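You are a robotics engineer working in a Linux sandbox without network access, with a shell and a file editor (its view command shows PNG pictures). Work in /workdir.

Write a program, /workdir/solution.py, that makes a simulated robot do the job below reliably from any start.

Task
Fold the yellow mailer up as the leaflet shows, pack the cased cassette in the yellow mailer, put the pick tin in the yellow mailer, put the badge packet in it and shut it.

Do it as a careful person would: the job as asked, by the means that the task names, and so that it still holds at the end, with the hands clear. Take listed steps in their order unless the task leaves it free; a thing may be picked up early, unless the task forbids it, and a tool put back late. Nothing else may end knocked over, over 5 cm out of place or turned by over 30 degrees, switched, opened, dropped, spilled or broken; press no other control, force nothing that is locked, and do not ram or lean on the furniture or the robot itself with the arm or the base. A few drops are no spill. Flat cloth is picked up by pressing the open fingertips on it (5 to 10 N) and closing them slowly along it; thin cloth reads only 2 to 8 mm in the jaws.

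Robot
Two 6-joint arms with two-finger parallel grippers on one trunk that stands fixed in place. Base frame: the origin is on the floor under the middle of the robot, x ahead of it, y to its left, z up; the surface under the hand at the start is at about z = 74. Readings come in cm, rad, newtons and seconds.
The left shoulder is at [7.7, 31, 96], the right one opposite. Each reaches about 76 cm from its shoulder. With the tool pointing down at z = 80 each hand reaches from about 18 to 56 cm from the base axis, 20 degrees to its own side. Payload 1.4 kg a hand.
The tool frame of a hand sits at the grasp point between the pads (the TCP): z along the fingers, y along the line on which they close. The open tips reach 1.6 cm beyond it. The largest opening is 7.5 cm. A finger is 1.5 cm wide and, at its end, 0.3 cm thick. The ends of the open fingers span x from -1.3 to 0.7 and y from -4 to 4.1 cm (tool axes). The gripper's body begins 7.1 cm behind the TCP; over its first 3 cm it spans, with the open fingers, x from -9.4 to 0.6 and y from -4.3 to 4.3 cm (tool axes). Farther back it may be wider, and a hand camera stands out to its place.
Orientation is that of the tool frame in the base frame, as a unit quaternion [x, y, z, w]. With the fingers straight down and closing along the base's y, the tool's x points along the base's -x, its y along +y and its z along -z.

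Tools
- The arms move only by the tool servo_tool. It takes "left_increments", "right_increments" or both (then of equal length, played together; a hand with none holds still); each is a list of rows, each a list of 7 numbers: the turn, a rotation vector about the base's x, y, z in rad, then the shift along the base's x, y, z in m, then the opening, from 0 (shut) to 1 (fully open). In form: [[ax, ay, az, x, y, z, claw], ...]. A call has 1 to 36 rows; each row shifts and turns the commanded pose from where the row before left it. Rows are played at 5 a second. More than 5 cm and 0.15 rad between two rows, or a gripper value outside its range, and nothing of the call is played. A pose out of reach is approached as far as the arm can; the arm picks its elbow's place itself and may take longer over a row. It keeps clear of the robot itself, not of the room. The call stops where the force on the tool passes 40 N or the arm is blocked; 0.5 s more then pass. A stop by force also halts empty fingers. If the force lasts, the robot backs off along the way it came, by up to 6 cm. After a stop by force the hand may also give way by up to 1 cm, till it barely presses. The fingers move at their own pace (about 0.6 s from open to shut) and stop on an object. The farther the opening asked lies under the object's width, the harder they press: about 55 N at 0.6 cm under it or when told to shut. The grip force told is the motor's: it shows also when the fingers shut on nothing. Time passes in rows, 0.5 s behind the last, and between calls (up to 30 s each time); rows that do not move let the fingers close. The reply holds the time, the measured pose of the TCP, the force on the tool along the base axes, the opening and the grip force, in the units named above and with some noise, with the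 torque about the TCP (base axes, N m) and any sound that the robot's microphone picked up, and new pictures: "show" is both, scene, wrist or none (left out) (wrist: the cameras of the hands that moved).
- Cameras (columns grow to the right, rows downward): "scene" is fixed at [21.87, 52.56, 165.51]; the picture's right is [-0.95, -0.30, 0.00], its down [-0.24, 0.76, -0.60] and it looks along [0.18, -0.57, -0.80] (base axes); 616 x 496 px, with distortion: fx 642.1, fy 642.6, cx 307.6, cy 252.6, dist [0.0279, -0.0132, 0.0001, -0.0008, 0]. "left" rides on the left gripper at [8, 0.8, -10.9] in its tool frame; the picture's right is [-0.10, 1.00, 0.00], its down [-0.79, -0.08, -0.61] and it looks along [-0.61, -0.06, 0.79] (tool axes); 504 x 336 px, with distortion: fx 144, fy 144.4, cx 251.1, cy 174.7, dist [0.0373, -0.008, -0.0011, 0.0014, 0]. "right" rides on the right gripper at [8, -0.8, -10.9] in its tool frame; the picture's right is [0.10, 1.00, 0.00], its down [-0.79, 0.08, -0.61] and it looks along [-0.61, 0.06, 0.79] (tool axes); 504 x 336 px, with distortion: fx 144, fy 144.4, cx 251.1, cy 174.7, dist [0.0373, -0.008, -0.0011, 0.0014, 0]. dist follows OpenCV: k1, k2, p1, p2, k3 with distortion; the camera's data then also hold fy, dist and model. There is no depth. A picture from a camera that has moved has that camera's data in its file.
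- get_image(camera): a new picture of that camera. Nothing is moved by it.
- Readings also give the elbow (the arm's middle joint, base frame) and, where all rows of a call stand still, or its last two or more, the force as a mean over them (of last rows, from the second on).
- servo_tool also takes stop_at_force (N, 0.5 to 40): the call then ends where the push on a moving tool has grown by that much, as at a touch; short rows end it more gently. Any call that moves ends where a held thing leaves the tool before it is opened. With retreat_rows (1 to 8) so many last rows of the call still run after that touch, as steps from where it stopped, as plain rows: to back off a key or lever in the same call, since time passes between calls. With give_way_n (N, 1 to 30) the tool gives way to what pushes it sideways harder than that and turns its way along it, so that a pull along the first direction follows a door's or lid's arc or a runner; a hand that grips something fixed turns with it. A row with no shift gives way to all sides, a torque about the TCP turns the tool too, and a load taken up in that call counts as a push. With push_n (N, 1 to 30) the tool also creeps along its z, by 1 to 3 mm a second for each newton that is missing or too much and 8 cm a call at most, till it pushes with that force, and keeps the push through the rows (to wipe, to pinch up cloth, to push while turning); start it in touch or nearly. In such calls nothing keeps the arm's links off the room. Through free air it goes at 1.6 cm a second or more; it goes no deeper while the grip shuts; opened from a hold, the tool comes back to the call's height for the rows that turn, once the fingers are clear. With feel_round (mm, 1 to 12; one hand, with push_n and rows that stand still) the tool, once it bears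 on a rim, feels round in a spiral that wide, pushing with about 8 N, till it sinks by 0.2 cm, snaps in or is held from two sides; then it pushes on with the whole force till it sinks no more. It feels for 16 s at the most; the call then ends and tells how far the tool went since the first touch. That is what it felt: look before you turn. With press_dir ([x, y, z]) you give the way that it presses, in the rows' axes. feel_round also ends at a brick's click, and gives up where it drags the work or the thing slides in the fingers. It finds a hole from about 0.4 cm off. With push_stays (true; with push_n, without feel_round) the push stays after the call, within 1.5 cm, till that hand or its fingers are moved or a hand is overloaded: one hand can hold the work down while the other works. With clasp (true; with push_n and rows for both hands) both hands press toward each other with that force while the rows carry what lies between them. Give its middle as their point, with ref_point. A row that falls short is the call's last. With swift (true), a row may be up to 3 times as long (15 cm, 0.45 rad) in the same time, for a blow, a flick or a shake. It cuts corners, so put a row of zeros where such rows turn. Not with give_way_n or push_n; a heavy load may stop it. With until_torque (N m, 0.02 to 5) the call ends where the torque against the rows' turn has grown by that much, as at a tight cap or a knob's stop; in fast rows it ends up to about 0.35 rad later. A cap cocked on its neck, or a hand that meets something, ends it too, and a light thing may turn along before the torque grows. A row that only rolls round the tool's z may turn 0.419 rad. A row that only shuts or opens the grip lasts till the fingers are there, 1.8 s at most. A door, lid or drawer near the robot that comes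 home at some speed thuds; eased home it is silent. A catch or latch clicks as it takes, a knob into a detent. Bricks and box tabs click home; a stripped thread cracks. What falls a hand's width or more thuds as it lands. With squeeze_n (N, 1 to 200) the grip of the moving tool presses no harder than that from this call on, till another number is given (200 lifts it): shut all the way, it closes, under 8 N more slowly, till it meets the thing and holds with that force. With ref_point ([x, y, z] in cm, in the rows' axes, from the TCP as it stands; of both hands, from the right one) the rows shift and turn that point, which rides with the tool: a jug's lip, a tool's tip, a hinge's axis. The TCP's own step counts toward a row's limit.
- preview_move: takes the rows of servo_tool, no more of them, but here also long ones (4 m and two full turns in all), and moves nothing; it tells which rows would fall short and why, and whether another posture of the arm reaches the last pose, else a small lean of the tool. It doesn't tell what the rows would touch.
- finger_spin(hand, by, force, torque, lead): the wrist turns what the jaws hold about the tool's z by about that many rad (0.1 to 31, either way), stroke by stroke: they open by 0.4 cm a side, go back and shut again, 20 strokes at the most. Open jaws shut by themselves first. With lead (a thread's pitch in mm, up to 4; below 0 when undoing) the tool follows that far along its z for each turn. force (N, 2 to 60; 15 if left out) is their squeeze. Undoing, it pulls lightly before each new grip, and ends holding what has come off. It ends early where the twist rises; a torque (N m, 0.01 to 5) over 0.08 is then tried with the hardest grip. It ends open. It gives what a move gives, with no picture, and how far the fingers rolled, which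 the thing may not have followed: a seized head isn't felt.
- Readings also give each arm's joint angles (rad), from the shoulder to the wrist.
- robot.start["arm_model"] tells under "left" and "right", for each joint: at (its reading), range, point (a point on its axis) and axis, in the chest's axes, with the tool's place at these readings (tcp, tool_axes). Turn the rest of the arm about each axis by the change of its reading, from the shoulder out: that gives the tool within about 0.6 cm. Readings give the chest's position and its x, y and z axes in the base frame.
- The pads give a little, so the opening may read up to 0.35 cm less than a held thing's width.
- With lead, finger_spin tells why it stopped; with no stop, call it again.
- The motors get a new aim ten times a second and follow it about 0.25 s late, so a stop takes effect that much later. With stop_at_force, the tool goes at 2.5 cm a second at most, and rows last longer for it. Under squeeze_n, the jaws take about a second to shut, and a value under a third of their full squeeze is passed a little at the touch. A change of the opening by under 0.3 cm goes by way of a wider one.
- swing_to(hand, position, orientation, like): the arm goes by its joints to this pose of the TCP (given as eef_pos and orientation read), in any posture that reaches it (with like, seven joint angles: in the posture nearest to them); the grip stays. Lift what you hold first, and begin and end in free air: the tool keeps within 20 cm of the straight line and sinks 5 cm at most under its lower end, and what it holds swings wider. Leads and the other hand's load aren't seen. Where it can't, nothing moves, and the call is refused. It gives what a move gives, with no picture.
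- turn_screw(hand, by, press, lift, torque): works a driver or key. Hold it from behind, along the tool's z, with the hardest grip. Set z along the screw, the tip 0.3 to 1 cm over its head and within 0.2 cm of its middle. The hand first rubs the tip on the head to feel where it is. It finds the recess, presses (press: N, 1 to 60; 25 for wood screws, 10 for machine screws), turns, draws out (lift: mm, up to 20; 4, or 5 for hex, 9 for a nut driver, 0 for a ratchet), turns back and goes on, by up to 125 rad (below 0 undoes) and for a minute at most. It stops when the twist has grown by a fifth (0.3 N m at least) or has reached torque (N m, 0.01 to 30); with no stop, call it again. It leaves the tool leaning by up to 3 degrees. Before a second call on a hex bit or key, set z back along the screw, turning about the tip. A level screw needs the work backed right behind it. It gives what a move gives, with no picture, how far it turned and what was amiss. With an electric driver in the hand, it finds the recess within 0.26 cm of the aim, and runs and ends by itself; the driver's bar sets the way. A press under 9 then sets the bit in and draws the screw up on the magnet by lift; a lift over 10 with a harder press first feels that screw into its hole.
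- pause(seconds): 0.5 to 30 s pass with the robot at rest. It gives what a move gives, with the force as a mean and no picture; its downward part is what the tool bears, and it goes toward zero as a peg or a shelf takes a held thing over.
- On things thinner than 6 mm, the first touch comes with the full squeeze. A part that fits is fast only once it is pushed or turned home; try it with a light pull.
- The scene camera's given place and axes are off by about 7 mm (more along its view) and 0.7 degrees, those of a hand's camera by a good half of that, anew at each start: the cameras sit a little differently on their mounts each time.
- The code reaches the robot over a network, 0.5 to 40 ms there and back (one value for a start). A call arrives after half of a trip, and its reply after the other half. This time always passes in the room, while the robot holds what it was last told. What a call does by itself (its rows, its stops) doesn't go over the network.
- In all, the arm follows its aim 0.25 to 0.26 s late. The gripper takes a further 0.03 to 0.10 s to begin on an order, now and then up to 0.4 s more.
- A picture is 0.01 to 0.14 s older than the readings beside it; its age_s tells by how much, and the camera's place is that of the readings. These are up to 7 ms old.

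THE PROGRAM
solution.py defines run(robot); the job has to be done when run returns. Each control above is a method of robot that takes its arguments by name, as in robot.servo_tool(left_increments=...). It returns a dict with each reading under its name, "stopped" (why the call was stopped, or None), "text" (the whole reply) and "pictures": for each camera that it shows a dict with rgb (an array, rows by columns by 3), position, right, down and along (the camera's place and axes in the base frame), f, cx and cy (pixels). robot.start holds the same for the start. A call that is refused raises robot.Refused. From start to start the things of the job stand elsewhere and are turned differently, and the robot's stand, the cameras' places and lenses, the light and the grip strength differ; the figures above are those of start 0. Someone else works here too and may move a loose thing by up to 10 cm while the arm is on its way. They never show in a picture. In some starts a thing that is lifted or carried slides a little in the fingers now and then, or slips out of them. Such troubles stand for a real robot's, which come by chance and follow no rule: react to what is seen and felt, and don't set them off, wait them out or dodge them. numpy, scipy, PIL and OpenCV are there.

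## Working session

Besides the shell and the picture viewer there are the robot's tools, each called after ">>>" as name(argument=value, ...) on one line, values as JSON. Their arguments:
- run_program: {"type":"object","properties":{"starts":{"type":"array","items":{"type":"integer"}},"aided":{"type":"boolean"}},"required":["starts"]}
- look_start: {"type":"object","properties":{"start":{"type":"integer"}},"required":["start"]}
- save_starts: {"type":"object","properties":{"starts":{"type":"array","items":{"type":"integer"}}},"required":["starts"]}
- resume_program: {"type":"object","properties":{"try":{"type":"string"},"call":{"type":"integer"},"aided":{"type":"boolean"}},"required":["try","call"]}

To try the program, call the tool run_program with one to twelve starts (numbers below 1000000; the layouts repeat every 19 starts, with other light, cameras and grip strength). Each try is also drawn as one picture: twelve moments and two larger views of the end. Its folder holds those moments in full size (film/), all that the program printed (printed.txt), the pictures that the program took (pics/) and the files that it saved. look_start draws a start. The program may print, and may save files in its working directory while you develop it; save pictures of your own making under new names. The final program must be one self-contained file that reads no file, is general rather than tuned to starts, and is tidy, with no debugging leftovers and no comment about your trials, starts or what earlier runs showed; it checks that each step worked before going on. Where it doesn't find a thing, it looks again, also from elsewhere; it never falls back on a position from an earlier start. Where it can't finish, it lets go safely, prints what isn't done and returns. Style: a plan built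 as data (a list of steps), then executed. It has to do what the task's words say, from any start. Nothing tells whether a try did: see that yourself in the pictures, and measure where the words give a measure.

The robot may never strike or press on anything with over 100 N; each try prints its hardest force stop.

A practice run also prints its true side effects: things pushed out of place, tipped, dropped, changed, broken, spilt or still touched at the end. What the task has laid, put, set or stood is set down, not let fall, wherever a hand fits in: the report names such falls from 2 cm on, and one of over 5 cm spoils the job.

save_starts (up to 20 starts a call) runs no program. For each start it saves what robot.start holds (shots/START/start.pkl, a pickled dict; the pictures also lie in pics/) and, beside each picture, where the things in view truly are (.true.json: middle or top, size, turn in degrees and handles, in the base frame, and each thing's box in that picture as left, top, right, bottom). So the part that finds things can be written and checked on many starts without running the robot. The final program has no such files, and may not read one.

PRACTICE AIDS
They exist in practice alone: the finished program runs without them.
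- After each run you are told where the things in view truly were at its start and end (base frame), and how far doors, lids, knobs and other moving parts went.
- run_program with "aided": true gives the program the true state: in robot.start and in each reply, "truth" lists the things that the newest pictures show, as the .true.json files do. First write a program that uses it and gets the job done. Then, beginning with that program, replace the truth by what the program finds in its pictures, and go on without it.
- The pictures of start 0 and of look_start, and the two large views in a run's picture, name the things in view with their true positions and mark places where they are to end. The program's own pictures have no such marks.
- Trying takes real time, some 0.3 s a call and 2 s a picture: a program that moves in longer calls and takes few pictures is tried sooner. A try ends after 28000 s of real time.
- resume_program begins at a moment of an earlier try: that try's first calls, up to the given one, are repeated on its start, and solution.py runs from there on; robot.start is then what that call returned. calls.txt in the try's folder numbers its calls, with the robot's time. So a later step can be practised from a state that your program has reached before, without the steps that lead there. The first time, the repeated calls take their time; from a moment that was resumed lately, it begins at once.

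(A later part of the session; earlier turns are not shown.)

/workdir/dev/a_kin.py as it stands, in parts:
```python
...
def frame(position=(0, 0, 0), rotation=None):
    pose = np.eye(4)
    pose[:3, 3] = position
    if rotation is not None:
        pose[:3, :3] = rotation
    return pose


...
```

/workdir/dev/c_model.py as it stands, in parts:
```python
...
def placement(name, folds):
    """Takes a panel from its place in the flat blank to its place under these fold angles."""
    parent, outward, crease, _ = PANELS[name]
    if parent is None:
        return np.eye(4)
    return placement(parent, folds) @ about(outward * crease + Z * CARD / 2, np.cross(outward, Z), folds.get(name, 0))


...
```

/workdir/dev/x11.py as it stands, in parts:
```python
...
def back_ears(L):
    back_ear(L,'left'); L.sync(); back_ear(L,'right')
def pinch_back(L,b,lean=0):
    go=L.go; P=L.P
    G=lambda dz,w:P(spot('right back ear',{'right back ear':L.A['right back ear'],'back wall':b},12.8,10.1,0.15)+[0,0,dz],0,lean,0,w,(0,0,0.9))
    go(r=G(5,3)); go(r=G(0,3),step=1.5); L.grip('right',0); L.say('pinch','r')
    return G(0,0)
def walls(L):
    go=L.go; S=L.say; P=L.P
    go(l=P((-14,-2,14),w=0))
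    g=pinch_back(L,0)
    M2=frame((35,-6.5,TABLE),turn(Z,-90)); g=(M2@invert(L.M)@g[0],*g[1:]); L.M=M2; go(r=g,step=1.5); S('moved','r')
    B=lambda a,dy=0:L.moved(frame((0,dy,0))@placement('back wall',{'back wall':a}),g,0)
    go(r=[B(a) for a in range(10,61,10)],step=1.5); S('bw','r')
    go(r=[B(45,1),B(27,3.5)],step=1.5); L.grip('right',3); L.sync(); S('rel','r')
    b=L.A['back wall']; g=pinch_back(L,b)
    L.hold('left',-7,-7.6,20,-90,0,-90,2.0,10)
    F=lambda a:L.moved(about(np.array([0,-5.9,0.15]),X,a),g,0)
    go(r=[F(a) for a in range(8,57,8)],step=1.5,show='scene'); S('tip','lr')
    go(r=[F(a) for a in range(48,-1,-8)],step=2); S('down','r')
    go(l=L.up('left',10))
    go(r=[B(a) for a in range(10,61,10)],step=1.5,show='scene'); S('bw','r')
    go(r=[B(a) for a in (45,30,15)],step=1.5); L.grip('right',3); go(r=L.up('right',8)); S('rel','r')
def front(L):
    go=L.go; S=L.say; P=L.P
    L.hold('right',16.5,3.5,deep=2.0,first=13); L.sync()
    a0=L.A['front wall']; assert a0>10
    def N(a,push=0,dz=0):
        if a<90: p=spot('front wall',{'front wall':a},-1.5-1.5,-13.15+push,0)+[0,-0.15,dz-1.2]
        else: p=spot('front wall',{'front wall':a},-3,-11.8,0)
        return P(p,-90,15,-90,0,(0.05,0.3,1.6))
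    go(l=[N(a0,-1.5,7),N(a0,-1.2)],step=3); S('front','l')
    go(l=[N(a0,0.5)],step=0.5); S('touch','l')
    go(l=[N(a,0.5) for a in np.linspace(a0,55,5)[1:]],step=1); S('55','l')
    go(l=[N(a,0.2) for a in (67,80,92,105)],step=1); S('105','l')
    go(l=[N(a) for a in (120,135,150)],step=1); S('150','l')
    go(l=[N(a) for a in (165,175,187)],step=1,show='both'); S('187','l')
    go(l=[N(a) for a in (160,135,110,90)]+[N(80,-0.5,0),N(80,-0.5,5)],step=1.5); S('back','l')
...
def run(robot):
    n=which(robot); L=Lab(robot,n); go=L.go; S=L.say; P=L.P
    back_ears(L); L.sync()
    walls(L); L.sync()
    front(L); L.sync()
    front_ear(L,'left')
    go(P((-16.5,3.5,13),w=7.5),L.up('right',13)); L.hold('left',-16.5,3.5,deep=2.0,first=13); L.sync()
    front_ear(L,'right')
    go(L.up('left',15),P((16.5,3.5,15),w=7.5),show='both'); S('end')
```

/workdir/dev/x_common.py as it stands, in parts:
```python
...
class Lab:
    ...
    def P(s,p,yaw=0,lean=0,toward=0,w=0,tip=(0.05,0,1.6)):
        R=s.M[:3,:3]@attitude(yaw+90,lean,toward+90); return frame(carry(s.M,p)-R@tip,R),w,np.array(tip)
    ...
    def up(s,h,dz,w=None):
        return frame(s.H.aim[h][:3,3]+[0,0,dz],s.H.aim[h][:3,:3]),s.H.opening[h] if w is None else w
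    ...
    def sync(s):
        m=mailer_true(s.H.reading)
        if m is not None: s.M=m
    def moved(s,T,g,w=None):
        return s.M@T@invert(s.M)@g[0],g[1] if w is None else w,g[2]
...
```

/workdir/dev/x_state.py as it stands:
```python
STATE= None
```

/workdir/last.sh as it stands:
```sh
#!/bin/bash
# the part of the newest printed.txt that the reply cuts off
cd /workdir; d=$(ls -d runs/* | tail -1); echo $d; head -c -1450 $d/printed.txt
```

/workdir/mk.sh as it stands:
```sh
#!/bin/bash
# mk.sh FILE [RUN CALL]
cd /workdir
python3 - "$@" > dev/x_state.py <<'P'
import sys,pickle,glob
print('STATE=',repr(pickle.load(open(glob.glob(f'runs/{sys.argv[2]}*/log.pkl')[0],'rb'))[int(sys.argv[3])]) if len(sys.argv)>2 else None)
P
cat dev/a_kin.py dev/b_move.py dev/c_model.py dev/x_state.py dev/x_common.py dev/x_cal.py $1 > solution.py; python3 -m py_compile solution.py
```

>>> run_program(starts=[6], aided=true)

```text
start 6: the program ran to its end; ended at 96 s after 55 calls; force stops 0; side effects: mailer right side is still touched; mailer right inner is still touched; picture: runs/025_start6/film.png
truly, at the start (base frame, cm): yellow mailer middle [32.6, -3.9, 74.1], turned -103.0 degrees; cased cassette middle [50.3, -36.3, 77.4], turned -44.0 degrees; yellow mailer inside top [33.0, -3.9, 74.3], turned -103.0 degrees; pick tin middle [27.3, 22.3, 74.8], turned -118.0 degrees; badge packet middle [37.1, 27.4, 74.8], turned -1.0 degrees; yellow mailer right outer wall middle [29.5, -16.5, 74.1], turned to -0.0 degrees (shut 90.0, open 0.0); yellow mailer right wall top middle [28.6, -20.4, 74.1], turned to 0.0 degrees (shut 90.0, open 0.0); yellow mailer right back ear middle [39.0, -17.4, 74.1], turned to 0.0 degrees (shut 90.0, open 0.0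); yellow mailer right front ear middle [20.7, -13.0, 74.1], turned to -0.0 degrees (shut 90.0, open 0.0); yellow mailer left front ear middle [26.1, 9.7, 74.1], turned to -0.0 degrees (shut 90.0, open 0.0); yellow mailer left wall top middle [36.5, 12.7, 74.1], turned to 0.0 degrees (shut 90.0, open 0.0); yellow mailer right inner wall middle [27.7, -24.2, 74.1], turned to 0.0 degrees (shut 90.0, open 0.0); yellow mailer left outer wall middle [35.6, 8.8, 74.1], turned to -0.0 degrees (shut 90.0, open 0.0); yellow mailer back wall middle [41.9, -6.1, 74.1], turned to -0.0 degrees (shut 90.0, open 0.0); yellow mailer left inner wall middle [37.4, 16.5, 74.1], turned to 0.0 degrees (shut 90.0, open 0.0); yellow mailer front wall middle [23.3, -1.6, 74.1], turned to -0.0 degrees (shut 90.0, open 0.0)
truly, at the end (base frame, cm): yellow mailer middle [38.8, -6.1, 74.2], turned -91.0 degrees; cased cassette middle [50.3, -36.3, 77.4], turned -44.0 degrees; yellow mailer inside top [39.2, -6.2, 74.3], turned -91.0 degrees; pick tin middle [27.3, 22.3, 74.8], turned -118.0 degrees; badge packet middle [37.1, 27.4, 74.8], turned -1.0 degrees; yellow mailer right wall top middle [38.4, -23.1, 74.1], turned to -0.4 degrees (shut 90.0, open 0.0); yellow mailer right outer wall middle [38.5, -19.1, 74.2], turned to -0.0 degrees (shut 90.0, open 0.0); yellow mailer right inner wall middle [38.3, -27.0, 74.1], turned to 0.4 degrees (shut 90.0, open 0.0); yellow mailer right back ear middle [46.2, -15.4, 78.2], turned to 89.5 degrees (shut 90.0, open 0.0); yellow mailer front wall middle [29.5, -5.9, 75.2], turned to 16.0 degrees (shut 90.0, open 0.0); yellow mailer right front ear middle [29.3, -17.5, 75.1], turned to 0.1 degrees (shut 90.0, open 0.0); yellow mailer left front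 ear middle [29.9, 5.7, 75.2], turned to 1.1 degrees (shut 90.0, open 0.0); yellow mailer right lid wing middle [55.9, -17.5, 80.4], turned to 0.1 degrees (shut 90.0, open 0.0); yellow mailer back wall middle [47.9, -6.4, 76.0], turned to 29.5 degrees (shut 90.0, open 0.0); yellow mailer left outer wall middle [39.2, 6.9, 74.2], turned to 0.0 degrees (shut 90.0, open 0.0); yellow mailer left back ear middle [46.7, 2.7, 78.2], turned to 88.8 degrees (shut 90.0, open 0.0)
truly, parts that move: yellow mailer right outer wall turns from 90 (shut) to 0 (open) degrees: -0 at the start, -0 to 0.1 on the way, -0 at the end; yellow mailer right wall top turns from 90 (shut) to 0 (open) degrees: 0 at the start, -0.4 to 0 on the way, -0.4 at the end; yellow mailer right back ear turns from 90 (shut) to 0 (open) degrees: 0 at the start, 0 to 172 on the way, 89.5 at the end; yellow mailer right front ear turns from 90 (shut) to 0 (open) degrees: -0 at the start, -0 to 0.1 on the way, 0.1 at the end; yellow mailer left front ear turns from 90 (shut) to 0 (open) degrees: -0 at the start, -0 to 1.4 on the way, 1.1 at the end; yellow mailer left wall top turns from 90 (shut) to 0 (open) degrees: 0 at the start, 0 to 0 on the way, 0 at the end; yellow mailer right inner wall turns from 90 (shut) to 0 (open) degrees: 0 at the start, 0 to 0.4 on the way, 0.4 at the end; yellow mailer left outer wall turns from 90 (shut) to 0 (open) degrees: -0 at the start, -0.2 to 2.4 on the way, 0 at the end
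hold[3] r(3.4,9.5,0.2 F4,-6,18 w4.0)
off[8] lbe21 M0.0,0.0,-1,t0
free[13] lbe89 M0.0,0.0,-1,t0
hold[16] l(-3.2,9.6,0.2 F-4,-8,12 w4.0)
off[21] rbe14 M-1.0,0.3,0,t0
free[26] rbe90 M-1.0,0.3,0,t0
pinch[30] r(9.0,10.1,4.1 F1,-2,1 w0.2)
moved[31] r(9.1,9.2,4.1 F3,-7,2 w0.2) l2 M0.1,-1.1,-1,t1
bw[32] r(8.8,5.0,6.0 F-0,1,5 w0.2) bw57 l-2 M-0.2,0.1,0,t0
rel[34] r(9.1,8.3,5.5 F0,-1,-1 w3.0) bw20
pinch[37] r(8.9,8.5,5.3 F1,-1,1 w0.2)
hold[39] l(-6.9,-7.5,0.2 F-4,-2,12 w0.0)
tip[40] r(9.5,-2.0,14.5 F-2,6,-1 w0.2) l(-6.6,-7.6,0.3 F-3,-3,12 w0.0) rbe88 fw48 low2 bw26 M0.5,-2.7,-4,t49
down[41] r(9.3,8.6,5.3 F3,-10,0 w0.2) rbe90 fw0 low1 bw20 M0.4,0.1,0,t0
bw[43] r(9.0,3.0,5.2 F-0,0,5 w0.2) bw80 fw10 M0.1,0.4,0,t0
rel[46] r(8.9,7.1,13.3 F-0,-0,-2 w3.0) bw30 M-0.1,0.4,0,t0
hold[48] r(16.5,3.6,0.3 F-1,-3,10 w7.4)
front[49] l(-2.8,-14.6,0.5 F-3,-2,2 w0.0)
touch[50] l(-2.9,-13.1,0.2 F-2,-3,1 w0.0)
55[51] l(-3.1,-10.4,3.9 F-1,-0,-1 w0.0) fw16 M-0.1,0.4,-1,t0
105[52] l(-3.0,-4.5,6.0 F-3,-4,1 w0.0) M-0.1,0.4,-1,t0
150[53] l(-3.2,-1.0,3.3 F-1,-2,0 w0.0) M-0.1,0.4,-1,t0
187[54] l(-2.9,-0.0,0.2 F-2,-3,2 w0.0) M-0.1,0.4,-1,t0
back[55] l(-3.1,-7.6,11.1 F0,1,-1 w0.0) M-0.1,0.4,-1,t0
FAIL AssertionError() [('run', 448), ('front_ear', 434)]
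```

```bash
/workdir/last.sh
```

```text
runs/025_start6
```

```bash
cd /workdir; python3 - <<'E'
s=open('dev/x11.py').read()
s=s.replace("""    b=L.A['back wall']; g=pinch_back(L,b)
""","""    b=L.A['back wall']; g=pinch_back(L,b)
def tilt(L):
    go=L.go; S=L.say; P=L.P; g=(L.H.aim['right'],0,np.array([0,0,0.9]))
    B=lambda a,dy=0:L.moved(frame((0,dy,0))@placement('back wall',{'back wall':a}),g,0)
""")
s=s.replace("""    go(r=[F(a) for a in range(8,57,8)],step=1.5,show='scene'); S('tip','lr')
    go(r=[F(a) for a in range(48,-1,-8)],step=2); S('down','r')
    go(l=L.up('left',10))
""","""    go(r=[F(a) for a in range(8,65,8)],step=1.5); S('tip','lr')
    go(r=[F(a) for a in range(56,23,-8)],step=2); go(l=L.P((-12,-7.6,12),-90,20,-90))
    go(r=[F(a) for a in (16,8,0)],step=2); S('down','r')
""")
s=s.replace("go(r=[B(a) for a in range(10,61,10)],step=1.5,show='scene')","go(r=[B(a) for a in range(10,61,10)],step=1.5)")
s=s.replace("""+[0,-0.15,dz-1.2]""","""+[0,-0.15,dz-1.6]""").replace("return P(p,-90,15,-90,0,(0.05,0.3,1.6))","return P(p,-90,20,-45 if a<90 else -75,0,(0.05,0.3,1.6))")
s=s.replace("go(l=[N(a0,0.5)],step=0.5)","go(l=[N(a0,1.4)],step=0.5)").replace("N(a,0.5) for a in np.linspace","N(a,1.4) for a in np.linspace").replace("N(a,0.2) for a in (67","N(a,0.6) for a in (67")
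s=s.replace("""    back_ears(L); L.sync()
    walls(L); L.sync()
""","""    if not STATE:
        back_ears(L); L.sync()
        walls(L); L.sync()
    if L.calls<=37: tilt(L); L.sync()
""")
open('dev/x11.py','w').write(s)
E
./mk.sh dev/x11.py 025 37
```

```text
(no output)
```

>>> resume_program(try="025_start6", call=37, aided=true)

```text
start 6: the program ran to its end; ended at 96 s after 19 calls; force stops 0; side effects: mailer right side is still touched; mailer right inner is still touched; mailer right back ear is still touched; picture: runs/026_start6/film.png
truly, at the start (base frame, cm): yellow mailer middle [32.6, -3.9, 74.1], turned -103.0 degrees; cased cassette middle [50.3, -36.3, 77.4], turned -44.0 degrees; yellow mailer inside top [33.0, -3.9, 74.3], turned -103.0 degrees; pick tin middle [27.3, 22.3, 74.8], turned -118.0 degrees; badge packet middle [37.1, 27.4, 74.8], turned -1.0 degrees; yellow mailer right outer wall middle [29.5, -16.5, 74.1], turned to -0.0 degrees (shut 90.0, open 0.0); yellow mailer right wall top middle [28.6, -20.4, 74.1], turned to 0.0 degrees (shut 90.0, open 0.0); yellow mailer right back ear middle [39.0, -17.4, 74.1], turned to 0.0 degrees (shut 90.0, open 0.0); yellow mailer right front ear middle [20.7, -13.0, 74.1], turned to -0.0 degrees (shut 90.0, open 0.0); yellow mailer left front ear middle [26.1, 9.7, 74.1], turned to -0.0 degrees (shut 90.0, open 0.0); yellow mailer left wall top middle [36.5, 12.7, 74.1], turned to 0.0 degrees (shut 90.0, open 0.0); yellow mailer right inner wall middle [27.7, -24.2, 74.1], turned to 0.0 degrees (shut 90.0, open 0.0); yellow mailer left outer wall middle [35.6, 8.8, 74.1], turned to -0.0 degrees (shut 90.0, open 0.0); yellow mailer back wall middle [41.9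, -6.1, 74.1], turned to -0.0 degrees (shut 90.0, open 0.0); yellow mailer left inner wall middle [37.4, 16.5, 74.1], turned to 0.0 degrees (shut 90.0, open 0.0); yellow mailer front wall middle [23.3, -1.6, 74.1], turned to -0.0 degrees (shut 90.0, open 0.0)
truly, at the end (base frame, cm): yellow mailer middle [45.2, -7.0, 74.2], turned -109.0 degrees; cased cassette middle [50.3, -36.3, 77.4], turned -44.0 degrees; yellow mailer inside top [45.6, -7.1, 74.3], turned -109.0 degrees; pick tin middle [27.3, 22.3, 74.8], turned -118.0 degrees; badge packet middle [37.1, 27.4, 74.8], turned -1.0 degrees; yellow mailer right wall top middle [39.6, -23.0, 74.1], turned to 0.1 degrees (shut 90.0, open 0.0); yellow mailer right outer wall middle [40.9, -19.2, 74.1], turned to 0.0 degrees (shut 90.0, open 0.0); yellow mailer right inner wall middle [38.3, -26.7, 74.1], turned to -0.0 degrees (shut 90.0, open 0.0); yellow mailer right back ear middle [49.4, -17.3, 78.3], turned to 103.1 degrees (shut 90.0, open 0.0); yellow mailer right front ear middle [32.7, -14.9, 75.6], turned to -0.6 degrees (shut 90.0, open 0.0); yellow mailer front wall middle [36.5, -3.9, 75.7], turned to 24.5 degrees (shut 90.0, open 0.0); yellow mailer right lid wing middle [57.3, -22.8, 81.4], turned to 0.1 degrees (shut 90.0, open 0.0); yellow mailer back wall middle [53.6, -9.9, 76.2], turned to 34.3 degrees (shut 90.0, open 0.0); yellow mailer left front ear middle [40.5, 7.0, 75.7], turned to 1.1 degrees (shut 90.0, open 0.0); yellow mailer lid middle [61.0, -12.5, 81.4], turned to -0.9 degrees (shut 90.0, open 0.0); yellow mailer left outer wall middle [49.5, 5.3, 74.2], turned to -0.1 degrees (shut 90.0, open 0.0)
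truly, parts that move: yellow mailer right outer wall turns from 90 (shut) to 0 (open) degrees: -0 at the start, -0 to 4.1 on the way, 0 at the end; yellow mailer right wall top turns from 90 (shut) to 0 (open) degrees: 0 at the start, -0.3 to 0.1 on the way, 0.1 at the end; yellow mailer right back ear turns from 90 (shut) to 0 (open) degrees: 0 at the start, 0 to 172 on the way, 103.1 at the end; yellow mailer right front ear turns from 90 (shut) to 0 (open) degrees: -0 at the start, -0.9 to 0.3 on the way, -0.6 at the end; yellow mailer left front ear turns from 90 (shut) to 0 (open) degrees: -0 at the start, -0 to 1.5 on the way, 1.1 at the end; yellow mailer left wall top turns from 90 (shut) to 0 (open) degrees: 0 at the start, 0 to 0.3 on the way, 0.2 at the end; yellow mailer right inner wall turns from 90 (shut) to 0 (open) degrees: 0 at the start, 0 to 0.4 on the way, -0 at the end; yellow mailer left outer wall turns from 90 (shut) to 0 (open) degrees: -0 at the start, -0.2 to 3.2 on the way, -0.1 at the end
hold[39] l(-7.0,-7.5,0.2 F-3,-2,13 w0.0)
tip[40] r(10.1,-4.0,14.8 F2,4,1 w0.2) l(-6.4,-7.6,0.3 F-2,-3,11 w0.0) rbe86 low2 fw51 bw27 lbe87 M1.1,-3.5,-8,t52
down[43] r(8.9,8.6,5.1 F-0,-4,2 w0.2) rbe90 bw19 low1 fw22 M-0.1,-0.2,-1,t3
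bw[44] r(8.9,3.2,5.4 F0,0,6 w0.2) bw76 M-0.2,0.3,-1,t0
rel[47] r(8.8,6.9,13.3 F3,-6,-2 w3.0) bw29 M-0.2,-0.2,-1,t0
hold[49] r(16.5,3.4,0.3 F1,-5,12 w7.5)
front[50] l(-2.9,-14.2,1.6 F-1,-1,3 w0.0)
touch[51] l(-3.1,-12.6,0.4 F-3,-4,2 w0.0) fw17
55[52] l(-3.7,-10.9,2.2 F-5,-6,-0 w0.0) fw32 M-0.1,0.8,-2,t0
105[53] l(-4.4,-7.0,5.0 F-3,-4,-0 w0.0) row4 fw52 M-0.4,3.1,-8,t4
LAG left 4.7
150[54] l(-5.7,-4.9,2.3 F-7,-7,3 w0.0) row-0 fw31 rbe97 bw32 M0.4,6.4,-15,t0
LAG left 5.3
187[55] l(-6.2,-4.5,-0.1 F-5,-7,9 w0.0) fw11 rbe103 bw34 M0.8,7.4,-18,t0
back[56] l(-3.1,-7.6,10.7 F0,-0,-1 w0.0) fw24 M0.8,7.4,-18,t0
FAIL AssertionError() [('run', 453), ('front_ear', 437)]
```

```bash
/workdir/last.sh
```

```text
runs/026_start6
```

```bash
cd /workdir; ls; ls dev runs | head -100; cat mk.sh last.sh; wc -l dev/*.py
```

```text
__pycache__
cal.pkl
cal0.py
cal1.py
cal2.pkl
cal2.py
cal3.py
cal4.py
dev
fit0.py
kp.py
last.sh
mk.sh
mont.py
pics
runs
shots
solution.py
start0
t1.py
t2.py
t3.py
t4.py
t5.py
t6.py
tmpl.py
util.py
v
dev:
a_kin.py
b_move.py
c_model.py
x0.py
x1.py
x10.py
x11.py
x12.py
x2.py
x3.py
x4.py
x5.py
x6.py
x7.py
x8.py
x9.py
x_cal.py
x_common.py
x_state.py

runs:
002_start0
003_start11
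004_start12
004_start2
004_start5
004_start6
005_start5
006_start5
007_start5
008_start12
009_start12
010_start12
011_start12
012_start12
012_start2
012_start5
012_start6
013_start12
013_start2
013_start5
013_start6
014_start12
014_start2
014_start5
014_start6
015_start12
015_start2
015_start5
015_start6
016_start12
016_start2
016_start5
016_start6
017_start2
017_start5
018_start2
018_start5
019_start2
020_start2
021_start5
022_start5
023_start12
023_start5
023_start6
024_start6
025_start6
026_start6
#!/bin/bash
# mk.sh FILE [RUN CALL]
cd /workdir
python3 - "$@" > dev/x_state.py <<'P'
import sys,pickle,glob
print('STATE=',repr(pickle.load(open(glob.glob(f'runs/{sys.argv[2]}*/log.pkl')[0],'rb'))[int(sys.argv[3])]) if len(sys.argv)>2 else None)
P
cat dev/a_kin.py dev/b_move.py dev/c_model.py dev/x_state.py dev/x_common.py dev/x_cal.py $1 > solution.py; python3 -m py_compile solution.py
#!/bin/bash
# the part of the newest printed.txt that the reply cuts off
cd /workdir; d=$(ls -d runs/* | tail -1); echo $d; head -c -1450 $d/printed.txt
  165 dev/a_kin.py
   72 dev/b_move.py
   51 dev/c_model.py
   30 dev/x0.py
   21 dev/x1.py
   47 dev/x10.py
   74 dev/x11.py
   25 dev/x12.py
   22 dev/x2.py
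   21 dev/x3.py
   23 dev/x4.py
   47 dev/x5.py
   38 dev/x6.py
   26 dev/x7.py
   20 dev/x8.py
   40 dev/x9.py
    1 dev/x_cal.py
   92 dev/x_common.py
    1 dev/x_state.py
  816 total
```

```bash
cd /workdir; cat dev/a_kin.py dev/b_move.py dev/c_model.py
```

```text
import cv2
import numpy as np
from scipy.spatial.transform import Rotation

# Lengths are in cm. Angles are in degrees, except for joint angles and rotation vectors.
TABLE = 74.0
JAWS = 7.5
SIDES = {"right": 1, "left": -1}
X, Y, Z = np.eye(3)


# ---------------------------------------------------------------- geometry

def unit(v):
    v = np.asarray(v, float)
    return v / np.linalg.norm(v)


def spin(vector):
    return cv2.Rodrigues(np.asarray(vector, float))[0]


def spin_vector(matrix):
    return Rotation.from_matrix(matrix).as_rotvec()


def turn(axis, degrees):
    return spin(np.asarray(axis, float) * np.radians(degrees))


def frame(position=(0, 0, 0), rotation=None):
    pose = np.eye(4)
    pose[:3, 3] = position
    if rotation is not None:
        pose[:3, :3] = rotation
    return pose


def about(point, axis, degrees):
    rotation = turn(axis, degrees)
    return frame(point - rotation @ point, rotation)


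def nudge(six):
    return frame(six[:3], spin(six[3:]))


def invert(pose):
    return frame(-pose[:3, :3].T @ pose[:3, 3], pose[:3, :3].T)


def carry(pose, points):
    return np.asarray(points, float) @ pose[:3, :3].T + pose[:3, 3]


def blend(a, b, share):
    twist = spin_vector(b[:3, :3] @ a[:3, :3].T)
    return frame(a[:3, 3] + share * (b[:3, 3] - a[:3, 3]), spin(share * twist) @ a[:3, :3])


def gap(a, b):
    """Shift and rotation vector that lead from pose a to pose b."""
    return np.r_[b[:3, 3] - a[:3, 3], spin_vector(b[:3, :3] @ a[:3, :3].T)]


def lever(arm):
    """Maps a small shift and turn at one point to the shift and turn at another, this far from it."""
    matrix = np.eye(6)
    matrix[:3, 3:] = [[0, arm[2], -arm[1]], [-arm[2], 0, arm[0]], [arm[1], -arm[0], 0]]
    return matrix


def wrap(degrees, period=360):
    return (degrees + period / 2) % period - period / 2


def heading(degrees):
    return np.array([np.cos(np.radians(degrees)), np.sin(np.radians(degrees)), 0.0])


def attitude(yaw, lean=0.0, toward=0.0):
    """Tool axes: fingers down, the hand's back toward yaw, then the fingers leant toward a heading."""
    return turn(heading(toward - 90), lean) @ turn(Z, yaw) @ np.diag([-1.0, 1.0, -1.0])


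# ---------------------------------------------------------------- arm model

class Kinematics:
    """An arm's chain, with small unknown errors at every link and at the camera's mount."""

    JOINTS = [0, 1, 3, 4, 5, 6]
    WRIST = np.array([-4.4, 0.0, -16.7])
    SPREAD = np.r_[[0.6] * 3, np.radians([0.65] * 3),                       # the arm's foot
                   [0.14] * 18,                                             # link lengths
                   np.radians([0.45, 0.45, 0.45, 2.0, 2.0, 2.0]),           # joint zeros
                   [0.3] * 3, np.radians([0.35] * 3)]                       # camera mount

    def __init__(self, model, chest):
        self.zero = np.array(model["at"])[self.JOINTS]
        self.limits = np.array(model["range"])[self.JOINTS]
        self.points = np.array(model["point"])[self.JOINTS] + chest
        self.axes = np.array([unit(model["axis"][j]) for j in self.JOINTS])
        tool = Rotation.from_matrix(np.array(model["tool_axes"]).T).as_matrix()
        self.tool = frame(model["tcp"] + chest, tool)
        self.error = np.zeros(len(self.SPREAD))
        self.sense = np.sign(self.axes[0, 2])

    def links(self, q):
        """Nominal joint points, joint axes, link rotations and the tool's pose."""
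        pose, points, axes, rotations = np.eye(4), [], [], []
        for point, axis, angle in zip(self.points, self.axes, np.degrees(q - self.zero)):
            pose = pose @ about(point, axis, angle)
            points.append(carry(pose, point))
            axes.append(pose[:3, :3] @ axis)
            rotations.append(pose[:3, :3])
        return np.array(points), np.array(axes), rotations, pose @ self.tool

    def nominal(self, q):
        return self.links(q)[3]

    def sensitivity(self, q):
        """The nominal tool pose, and how each error parameter shifts and turns it."""
        points, axes, rotations, tool = self.links(q)
        tcp = tool[:3, 3]
        slope = np.zeros((6, len(self.SPREAD)))
        slope[:, :6] = lever(tcp - points[0])
        slope[:3, 6:24] = np.hstack(rotations)
        slope[:, 24:30] = np.r_[np.cross(axes, tcp - points).T, axes.T]
        return tool, slope

    def actual(self, pose):
        """Where the tool truly is when it reads this pose."""
        offset = self.sensitivity(self.solve(pose)[0])[1] @ self.error
        return frame(pose[:3, 3] + offset[:3], spin(offset[3:]) @ pose[:3, :3])

    def solve(self, pose):
        """Joint angles for a nominal pose, and the room left to the nearest joint limit (rad)."""
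        wrist = carry(pose, self.WRIST) - self.points[0]
        azimuth = np.arctan2(wrist[1], wrist[0])
        local = spin(-azimuth * Z) @ pose[:3, :3]
        pitch = np.arctan2(-local[2, 2], local[0, 2])
        sway = np.arcsin(np.clip(local[1, 2], -1, 1))
        bent = spin(pitch * Y) @ spin(sway * Z) @ spin(np.pi / 2 * Y)
        twist = bent.T @ local
        roll = np.arctan2(twist[1, 0], twist[0, 0])
        out = np.hypot(*wrist[:2]) - 2.0 - 7.3 * np.cos(pitch)
        up = wrist[2] + self.points[0, 2] - self.points[1, 2] + 7.3 * np.sin(pitch)
        upper, fore, crook = 26.4, 25.22, 0.2402
        cosine = (out ** 2 + up ** 2 - upper ** 2 - fore ** 2) / (2 * upper * fore)
        bend = np.arccos(np.clip(cosine, -1, 1))
        shoulder = np.arctan2(out, up) - np.arctan2(fore * np.sin(bend), upper + fore * np.cos(bend))
        elbow = bend + crook
        q = np.array([self.sense * azimuth, shoulder, elbow, pitch - shoulder - elbow + np.pi / 2,
                      np.pi / 2 - self.sense * sway, self.sense * roll])
        room = min((q - self.limits[:, 0]).min(), (self.limits[:, 1] - q).min(), 2 * (0.96 - cosine))
        return q, room

    def command_for(self, pose):
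        """The pose to command so that the tool truly gets to this one."""
        command = pose
        for _ in range(2):
            offset = self.sensitivity(self.solve(command)[0])[1] @ self.error
            command = frame(pose[:3, 3] - offset[:3], spin(-offset[3:]) @ pose[:3, :3])
        return command


# ---------------------------------------------------------------- moving

class Trouble(Exception):
    """A step did not work out."""


class Hands:
    """Both arms: their commanded poses, their readings, and moves given as true poses."""

    def __init__(self, robot):
        self.robot = robot
        self.reading = robot.start
        chest = np.array(robot.start["chest position"])
        self.arm = {side: Kinematics(robot.start["arm_model"][side], chest) for side in SIDES}
        self.command = {side: self.read_pose(side) for side in SIDES}
        self.aim = dict(self.command)
        self.opening = {side: JAWS for side in SIDES}

    def read_pose(self, side):
        rotation = Rotation.from_quat(self.reading[side + "_orientation"]).as_matrix()
        return frame(self.reading[side + "_eef_pos"], rotation)

    def pose(self, side):
        return self.arm[side].actual(self.read_pose(side))

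    def force(self, side):
        return np.array(self.reading[side + "_force"])

    def width(self, side):
        return self.reading[side + "_gripper_width"]

    def play(self, rows, **options):
        """Sends each hand's rows of (command pose, opening); returns why the arms stopped early, or None."""
        for first in range(0, len(next(iter(rows.values()))), 36):
            increments = {}
            for side in rows:
                increments[side + "_increments"] = []
                for pose, opening in rows[side][first:first + 36]:
                    step = gap(self.command[side], pose)
                    increments[side + "_increments"].append(
                        [*map(float, np.r_[step[3:], step[:3] / 100, np.clip(opening / JAWS, 0, 1)])])
                    self.command[side], self.opening[side] = pose, opening
            self.reading = self.robot.servo_tool(**increments, **options)
            short = [line for line in self.reading["text"].splitlines() if "out of reach" in line]
            if self.reading["stopped"] or short:
                for side in rows:
                    self.command[side], self.aim[side] = self.read_pose(side), self.pose(side)
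                if short:
                    raise Trouble(short[0])
                return self.reading["stopped"]
        return None

    def move(self, paths, step=4.0, rest=0, **options):
        """Moves hands together along straight legs through their lists of (true pose, opening)."""
        rows = {side: [] for side in paths}
        for leg in range(max(len(path) for path in paths.values())):
            goals = {side: path[min(leg, len(path) - 1)] for side, path in paths.items()}
            spans = [gap(self.aim[side], goals[side][0]) for side in paths]
            count = max(max(np.linalg.norm(s[:3]) / step, np.linalg.norm(s[3:]) / 0.13) for s in spans)
            count = max(1, int(np.ceil(count - 0.05)))
            for side, (goal, opening) in goals.items():
                start, before = rows[side][-1] if rows[side] else (self.command[side], self.opening[side])
                end = self.arm[side].command_for(goal)
                rows[side] += [(blend(start, end, share), before + share * (opening - before))
                               for share in np.arange(1, count + 1) / count]
                self.aim[side] = goal
        for side in rows:
            for pose, _ in rows[side]:
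                if self.arm[side].solve(pose)[1] < 0:
                    raise Trouble(f"the {side} hand cannot reach {pose[:3, 3].round()} {self.arm[side].solve(pose)}")
        return self.play({side: rows[side] + rows[side][-1:] * rest for side in rows}, **options)

# ---------------------------------------------------------------- the mailer
# Its frame has the origin under the middle of the base, x to the right and y toward the lid.

CARD = 0.3


def mirrored(half):
    return half + [(-x, y) for x, y in half[::-1]]


def cut_pattern():
    """Each panel's parent, the way it sticks out, its crease's distance that way, and its flat outline."""
    panels = {
        "base": (None, None, 0, mirrored([(9.32, -5.9), (9.32, 5.9)])),
        "front wall": ("base", -Y, 5.9, mirrored([(0.2, -12.1), (0.8, -12.4), (1.1, -13.15), (9, -13.15), (9, -5.9)])),
        "back wall": ("base", Y, 5.9, mirrored([(9, 5.9), (9, 13.2)])),
        "lid": ("back wall", Y, 13.2, mirrored([(8.3, 13.2), (8.3, 24.75)])),
        "tuck": ("lid", Y, 24.75, mirrored([(7.85, 24.75), (7.8, 29.5), (7.5, 30.5), (6.8, 31.2), (5.8, 31.55)])),
    }
    ear = [(9, 6.2), (14, 6.2), (14.35, 6.6), (14.35, 11.4), (11.9, 12.8), (9, 13)]
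    inner = [(17.32, -5.6), (24.25, -5.35), (24.25, -4.1), (24.55, -4.1), (24.55, -2.1), (24.25, -2.1)]
    wing = [(8.18, 13.45), (9.5, 13.7), (10.7, 14.3), (12, 15.3), (13.3, 16.7), (14.6, 18.3), (14.6, 21.75),
            (8.18, 24.1)]
    for side, sign in SIDES.items():
        for name, parent, crease, outline in [
            ("front ear", "front wall", 9, [(x, -y) for x, y in ear[::-1]]),
            ("back ear", "back wall", 9, ear),
            ("outer wall", "base", 9.32, [(9.32, -6), (16.63, -6), (16.63, 6), (9.32, 6)]),
            ("wall top", f"{side} outer wall", 16.63, [(16.63, -5.65), (17.32, -5.65), (17.32, 5.65), (16.63, 5.65)]),
            ("inner wall", f"{side} wall top", 17.32, inner + [(x, -y) for x, y in inner[::-1]]),
            ("lid wing", "lid", 8.18, wing),
        ]:
            panels[f"{side} {name}"] = (parent, sign * X, crease, [(sign * x, y) for x, y in outline[::sign]])
    return panels


PANELS = cut_pattern()


def placement(name, folds):
    """Takes a panel from its place in the flat blank to its place under these fold angles."""
    parent, outward, crease, _ = PANELS[name]
    if parent is None:
        return np.eye(4)
    return placement(parent, folds) @ about(outward * crease + Z * CARD / 2, np.cross(outward, Z), folds.get(name, 0))


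def spot(name, folds, x, y, z=0.0):
    """Where a point of a panel gets to; z is 0 on its outer face."""
    return carry(placement(name, folds), [x, y, z])
```

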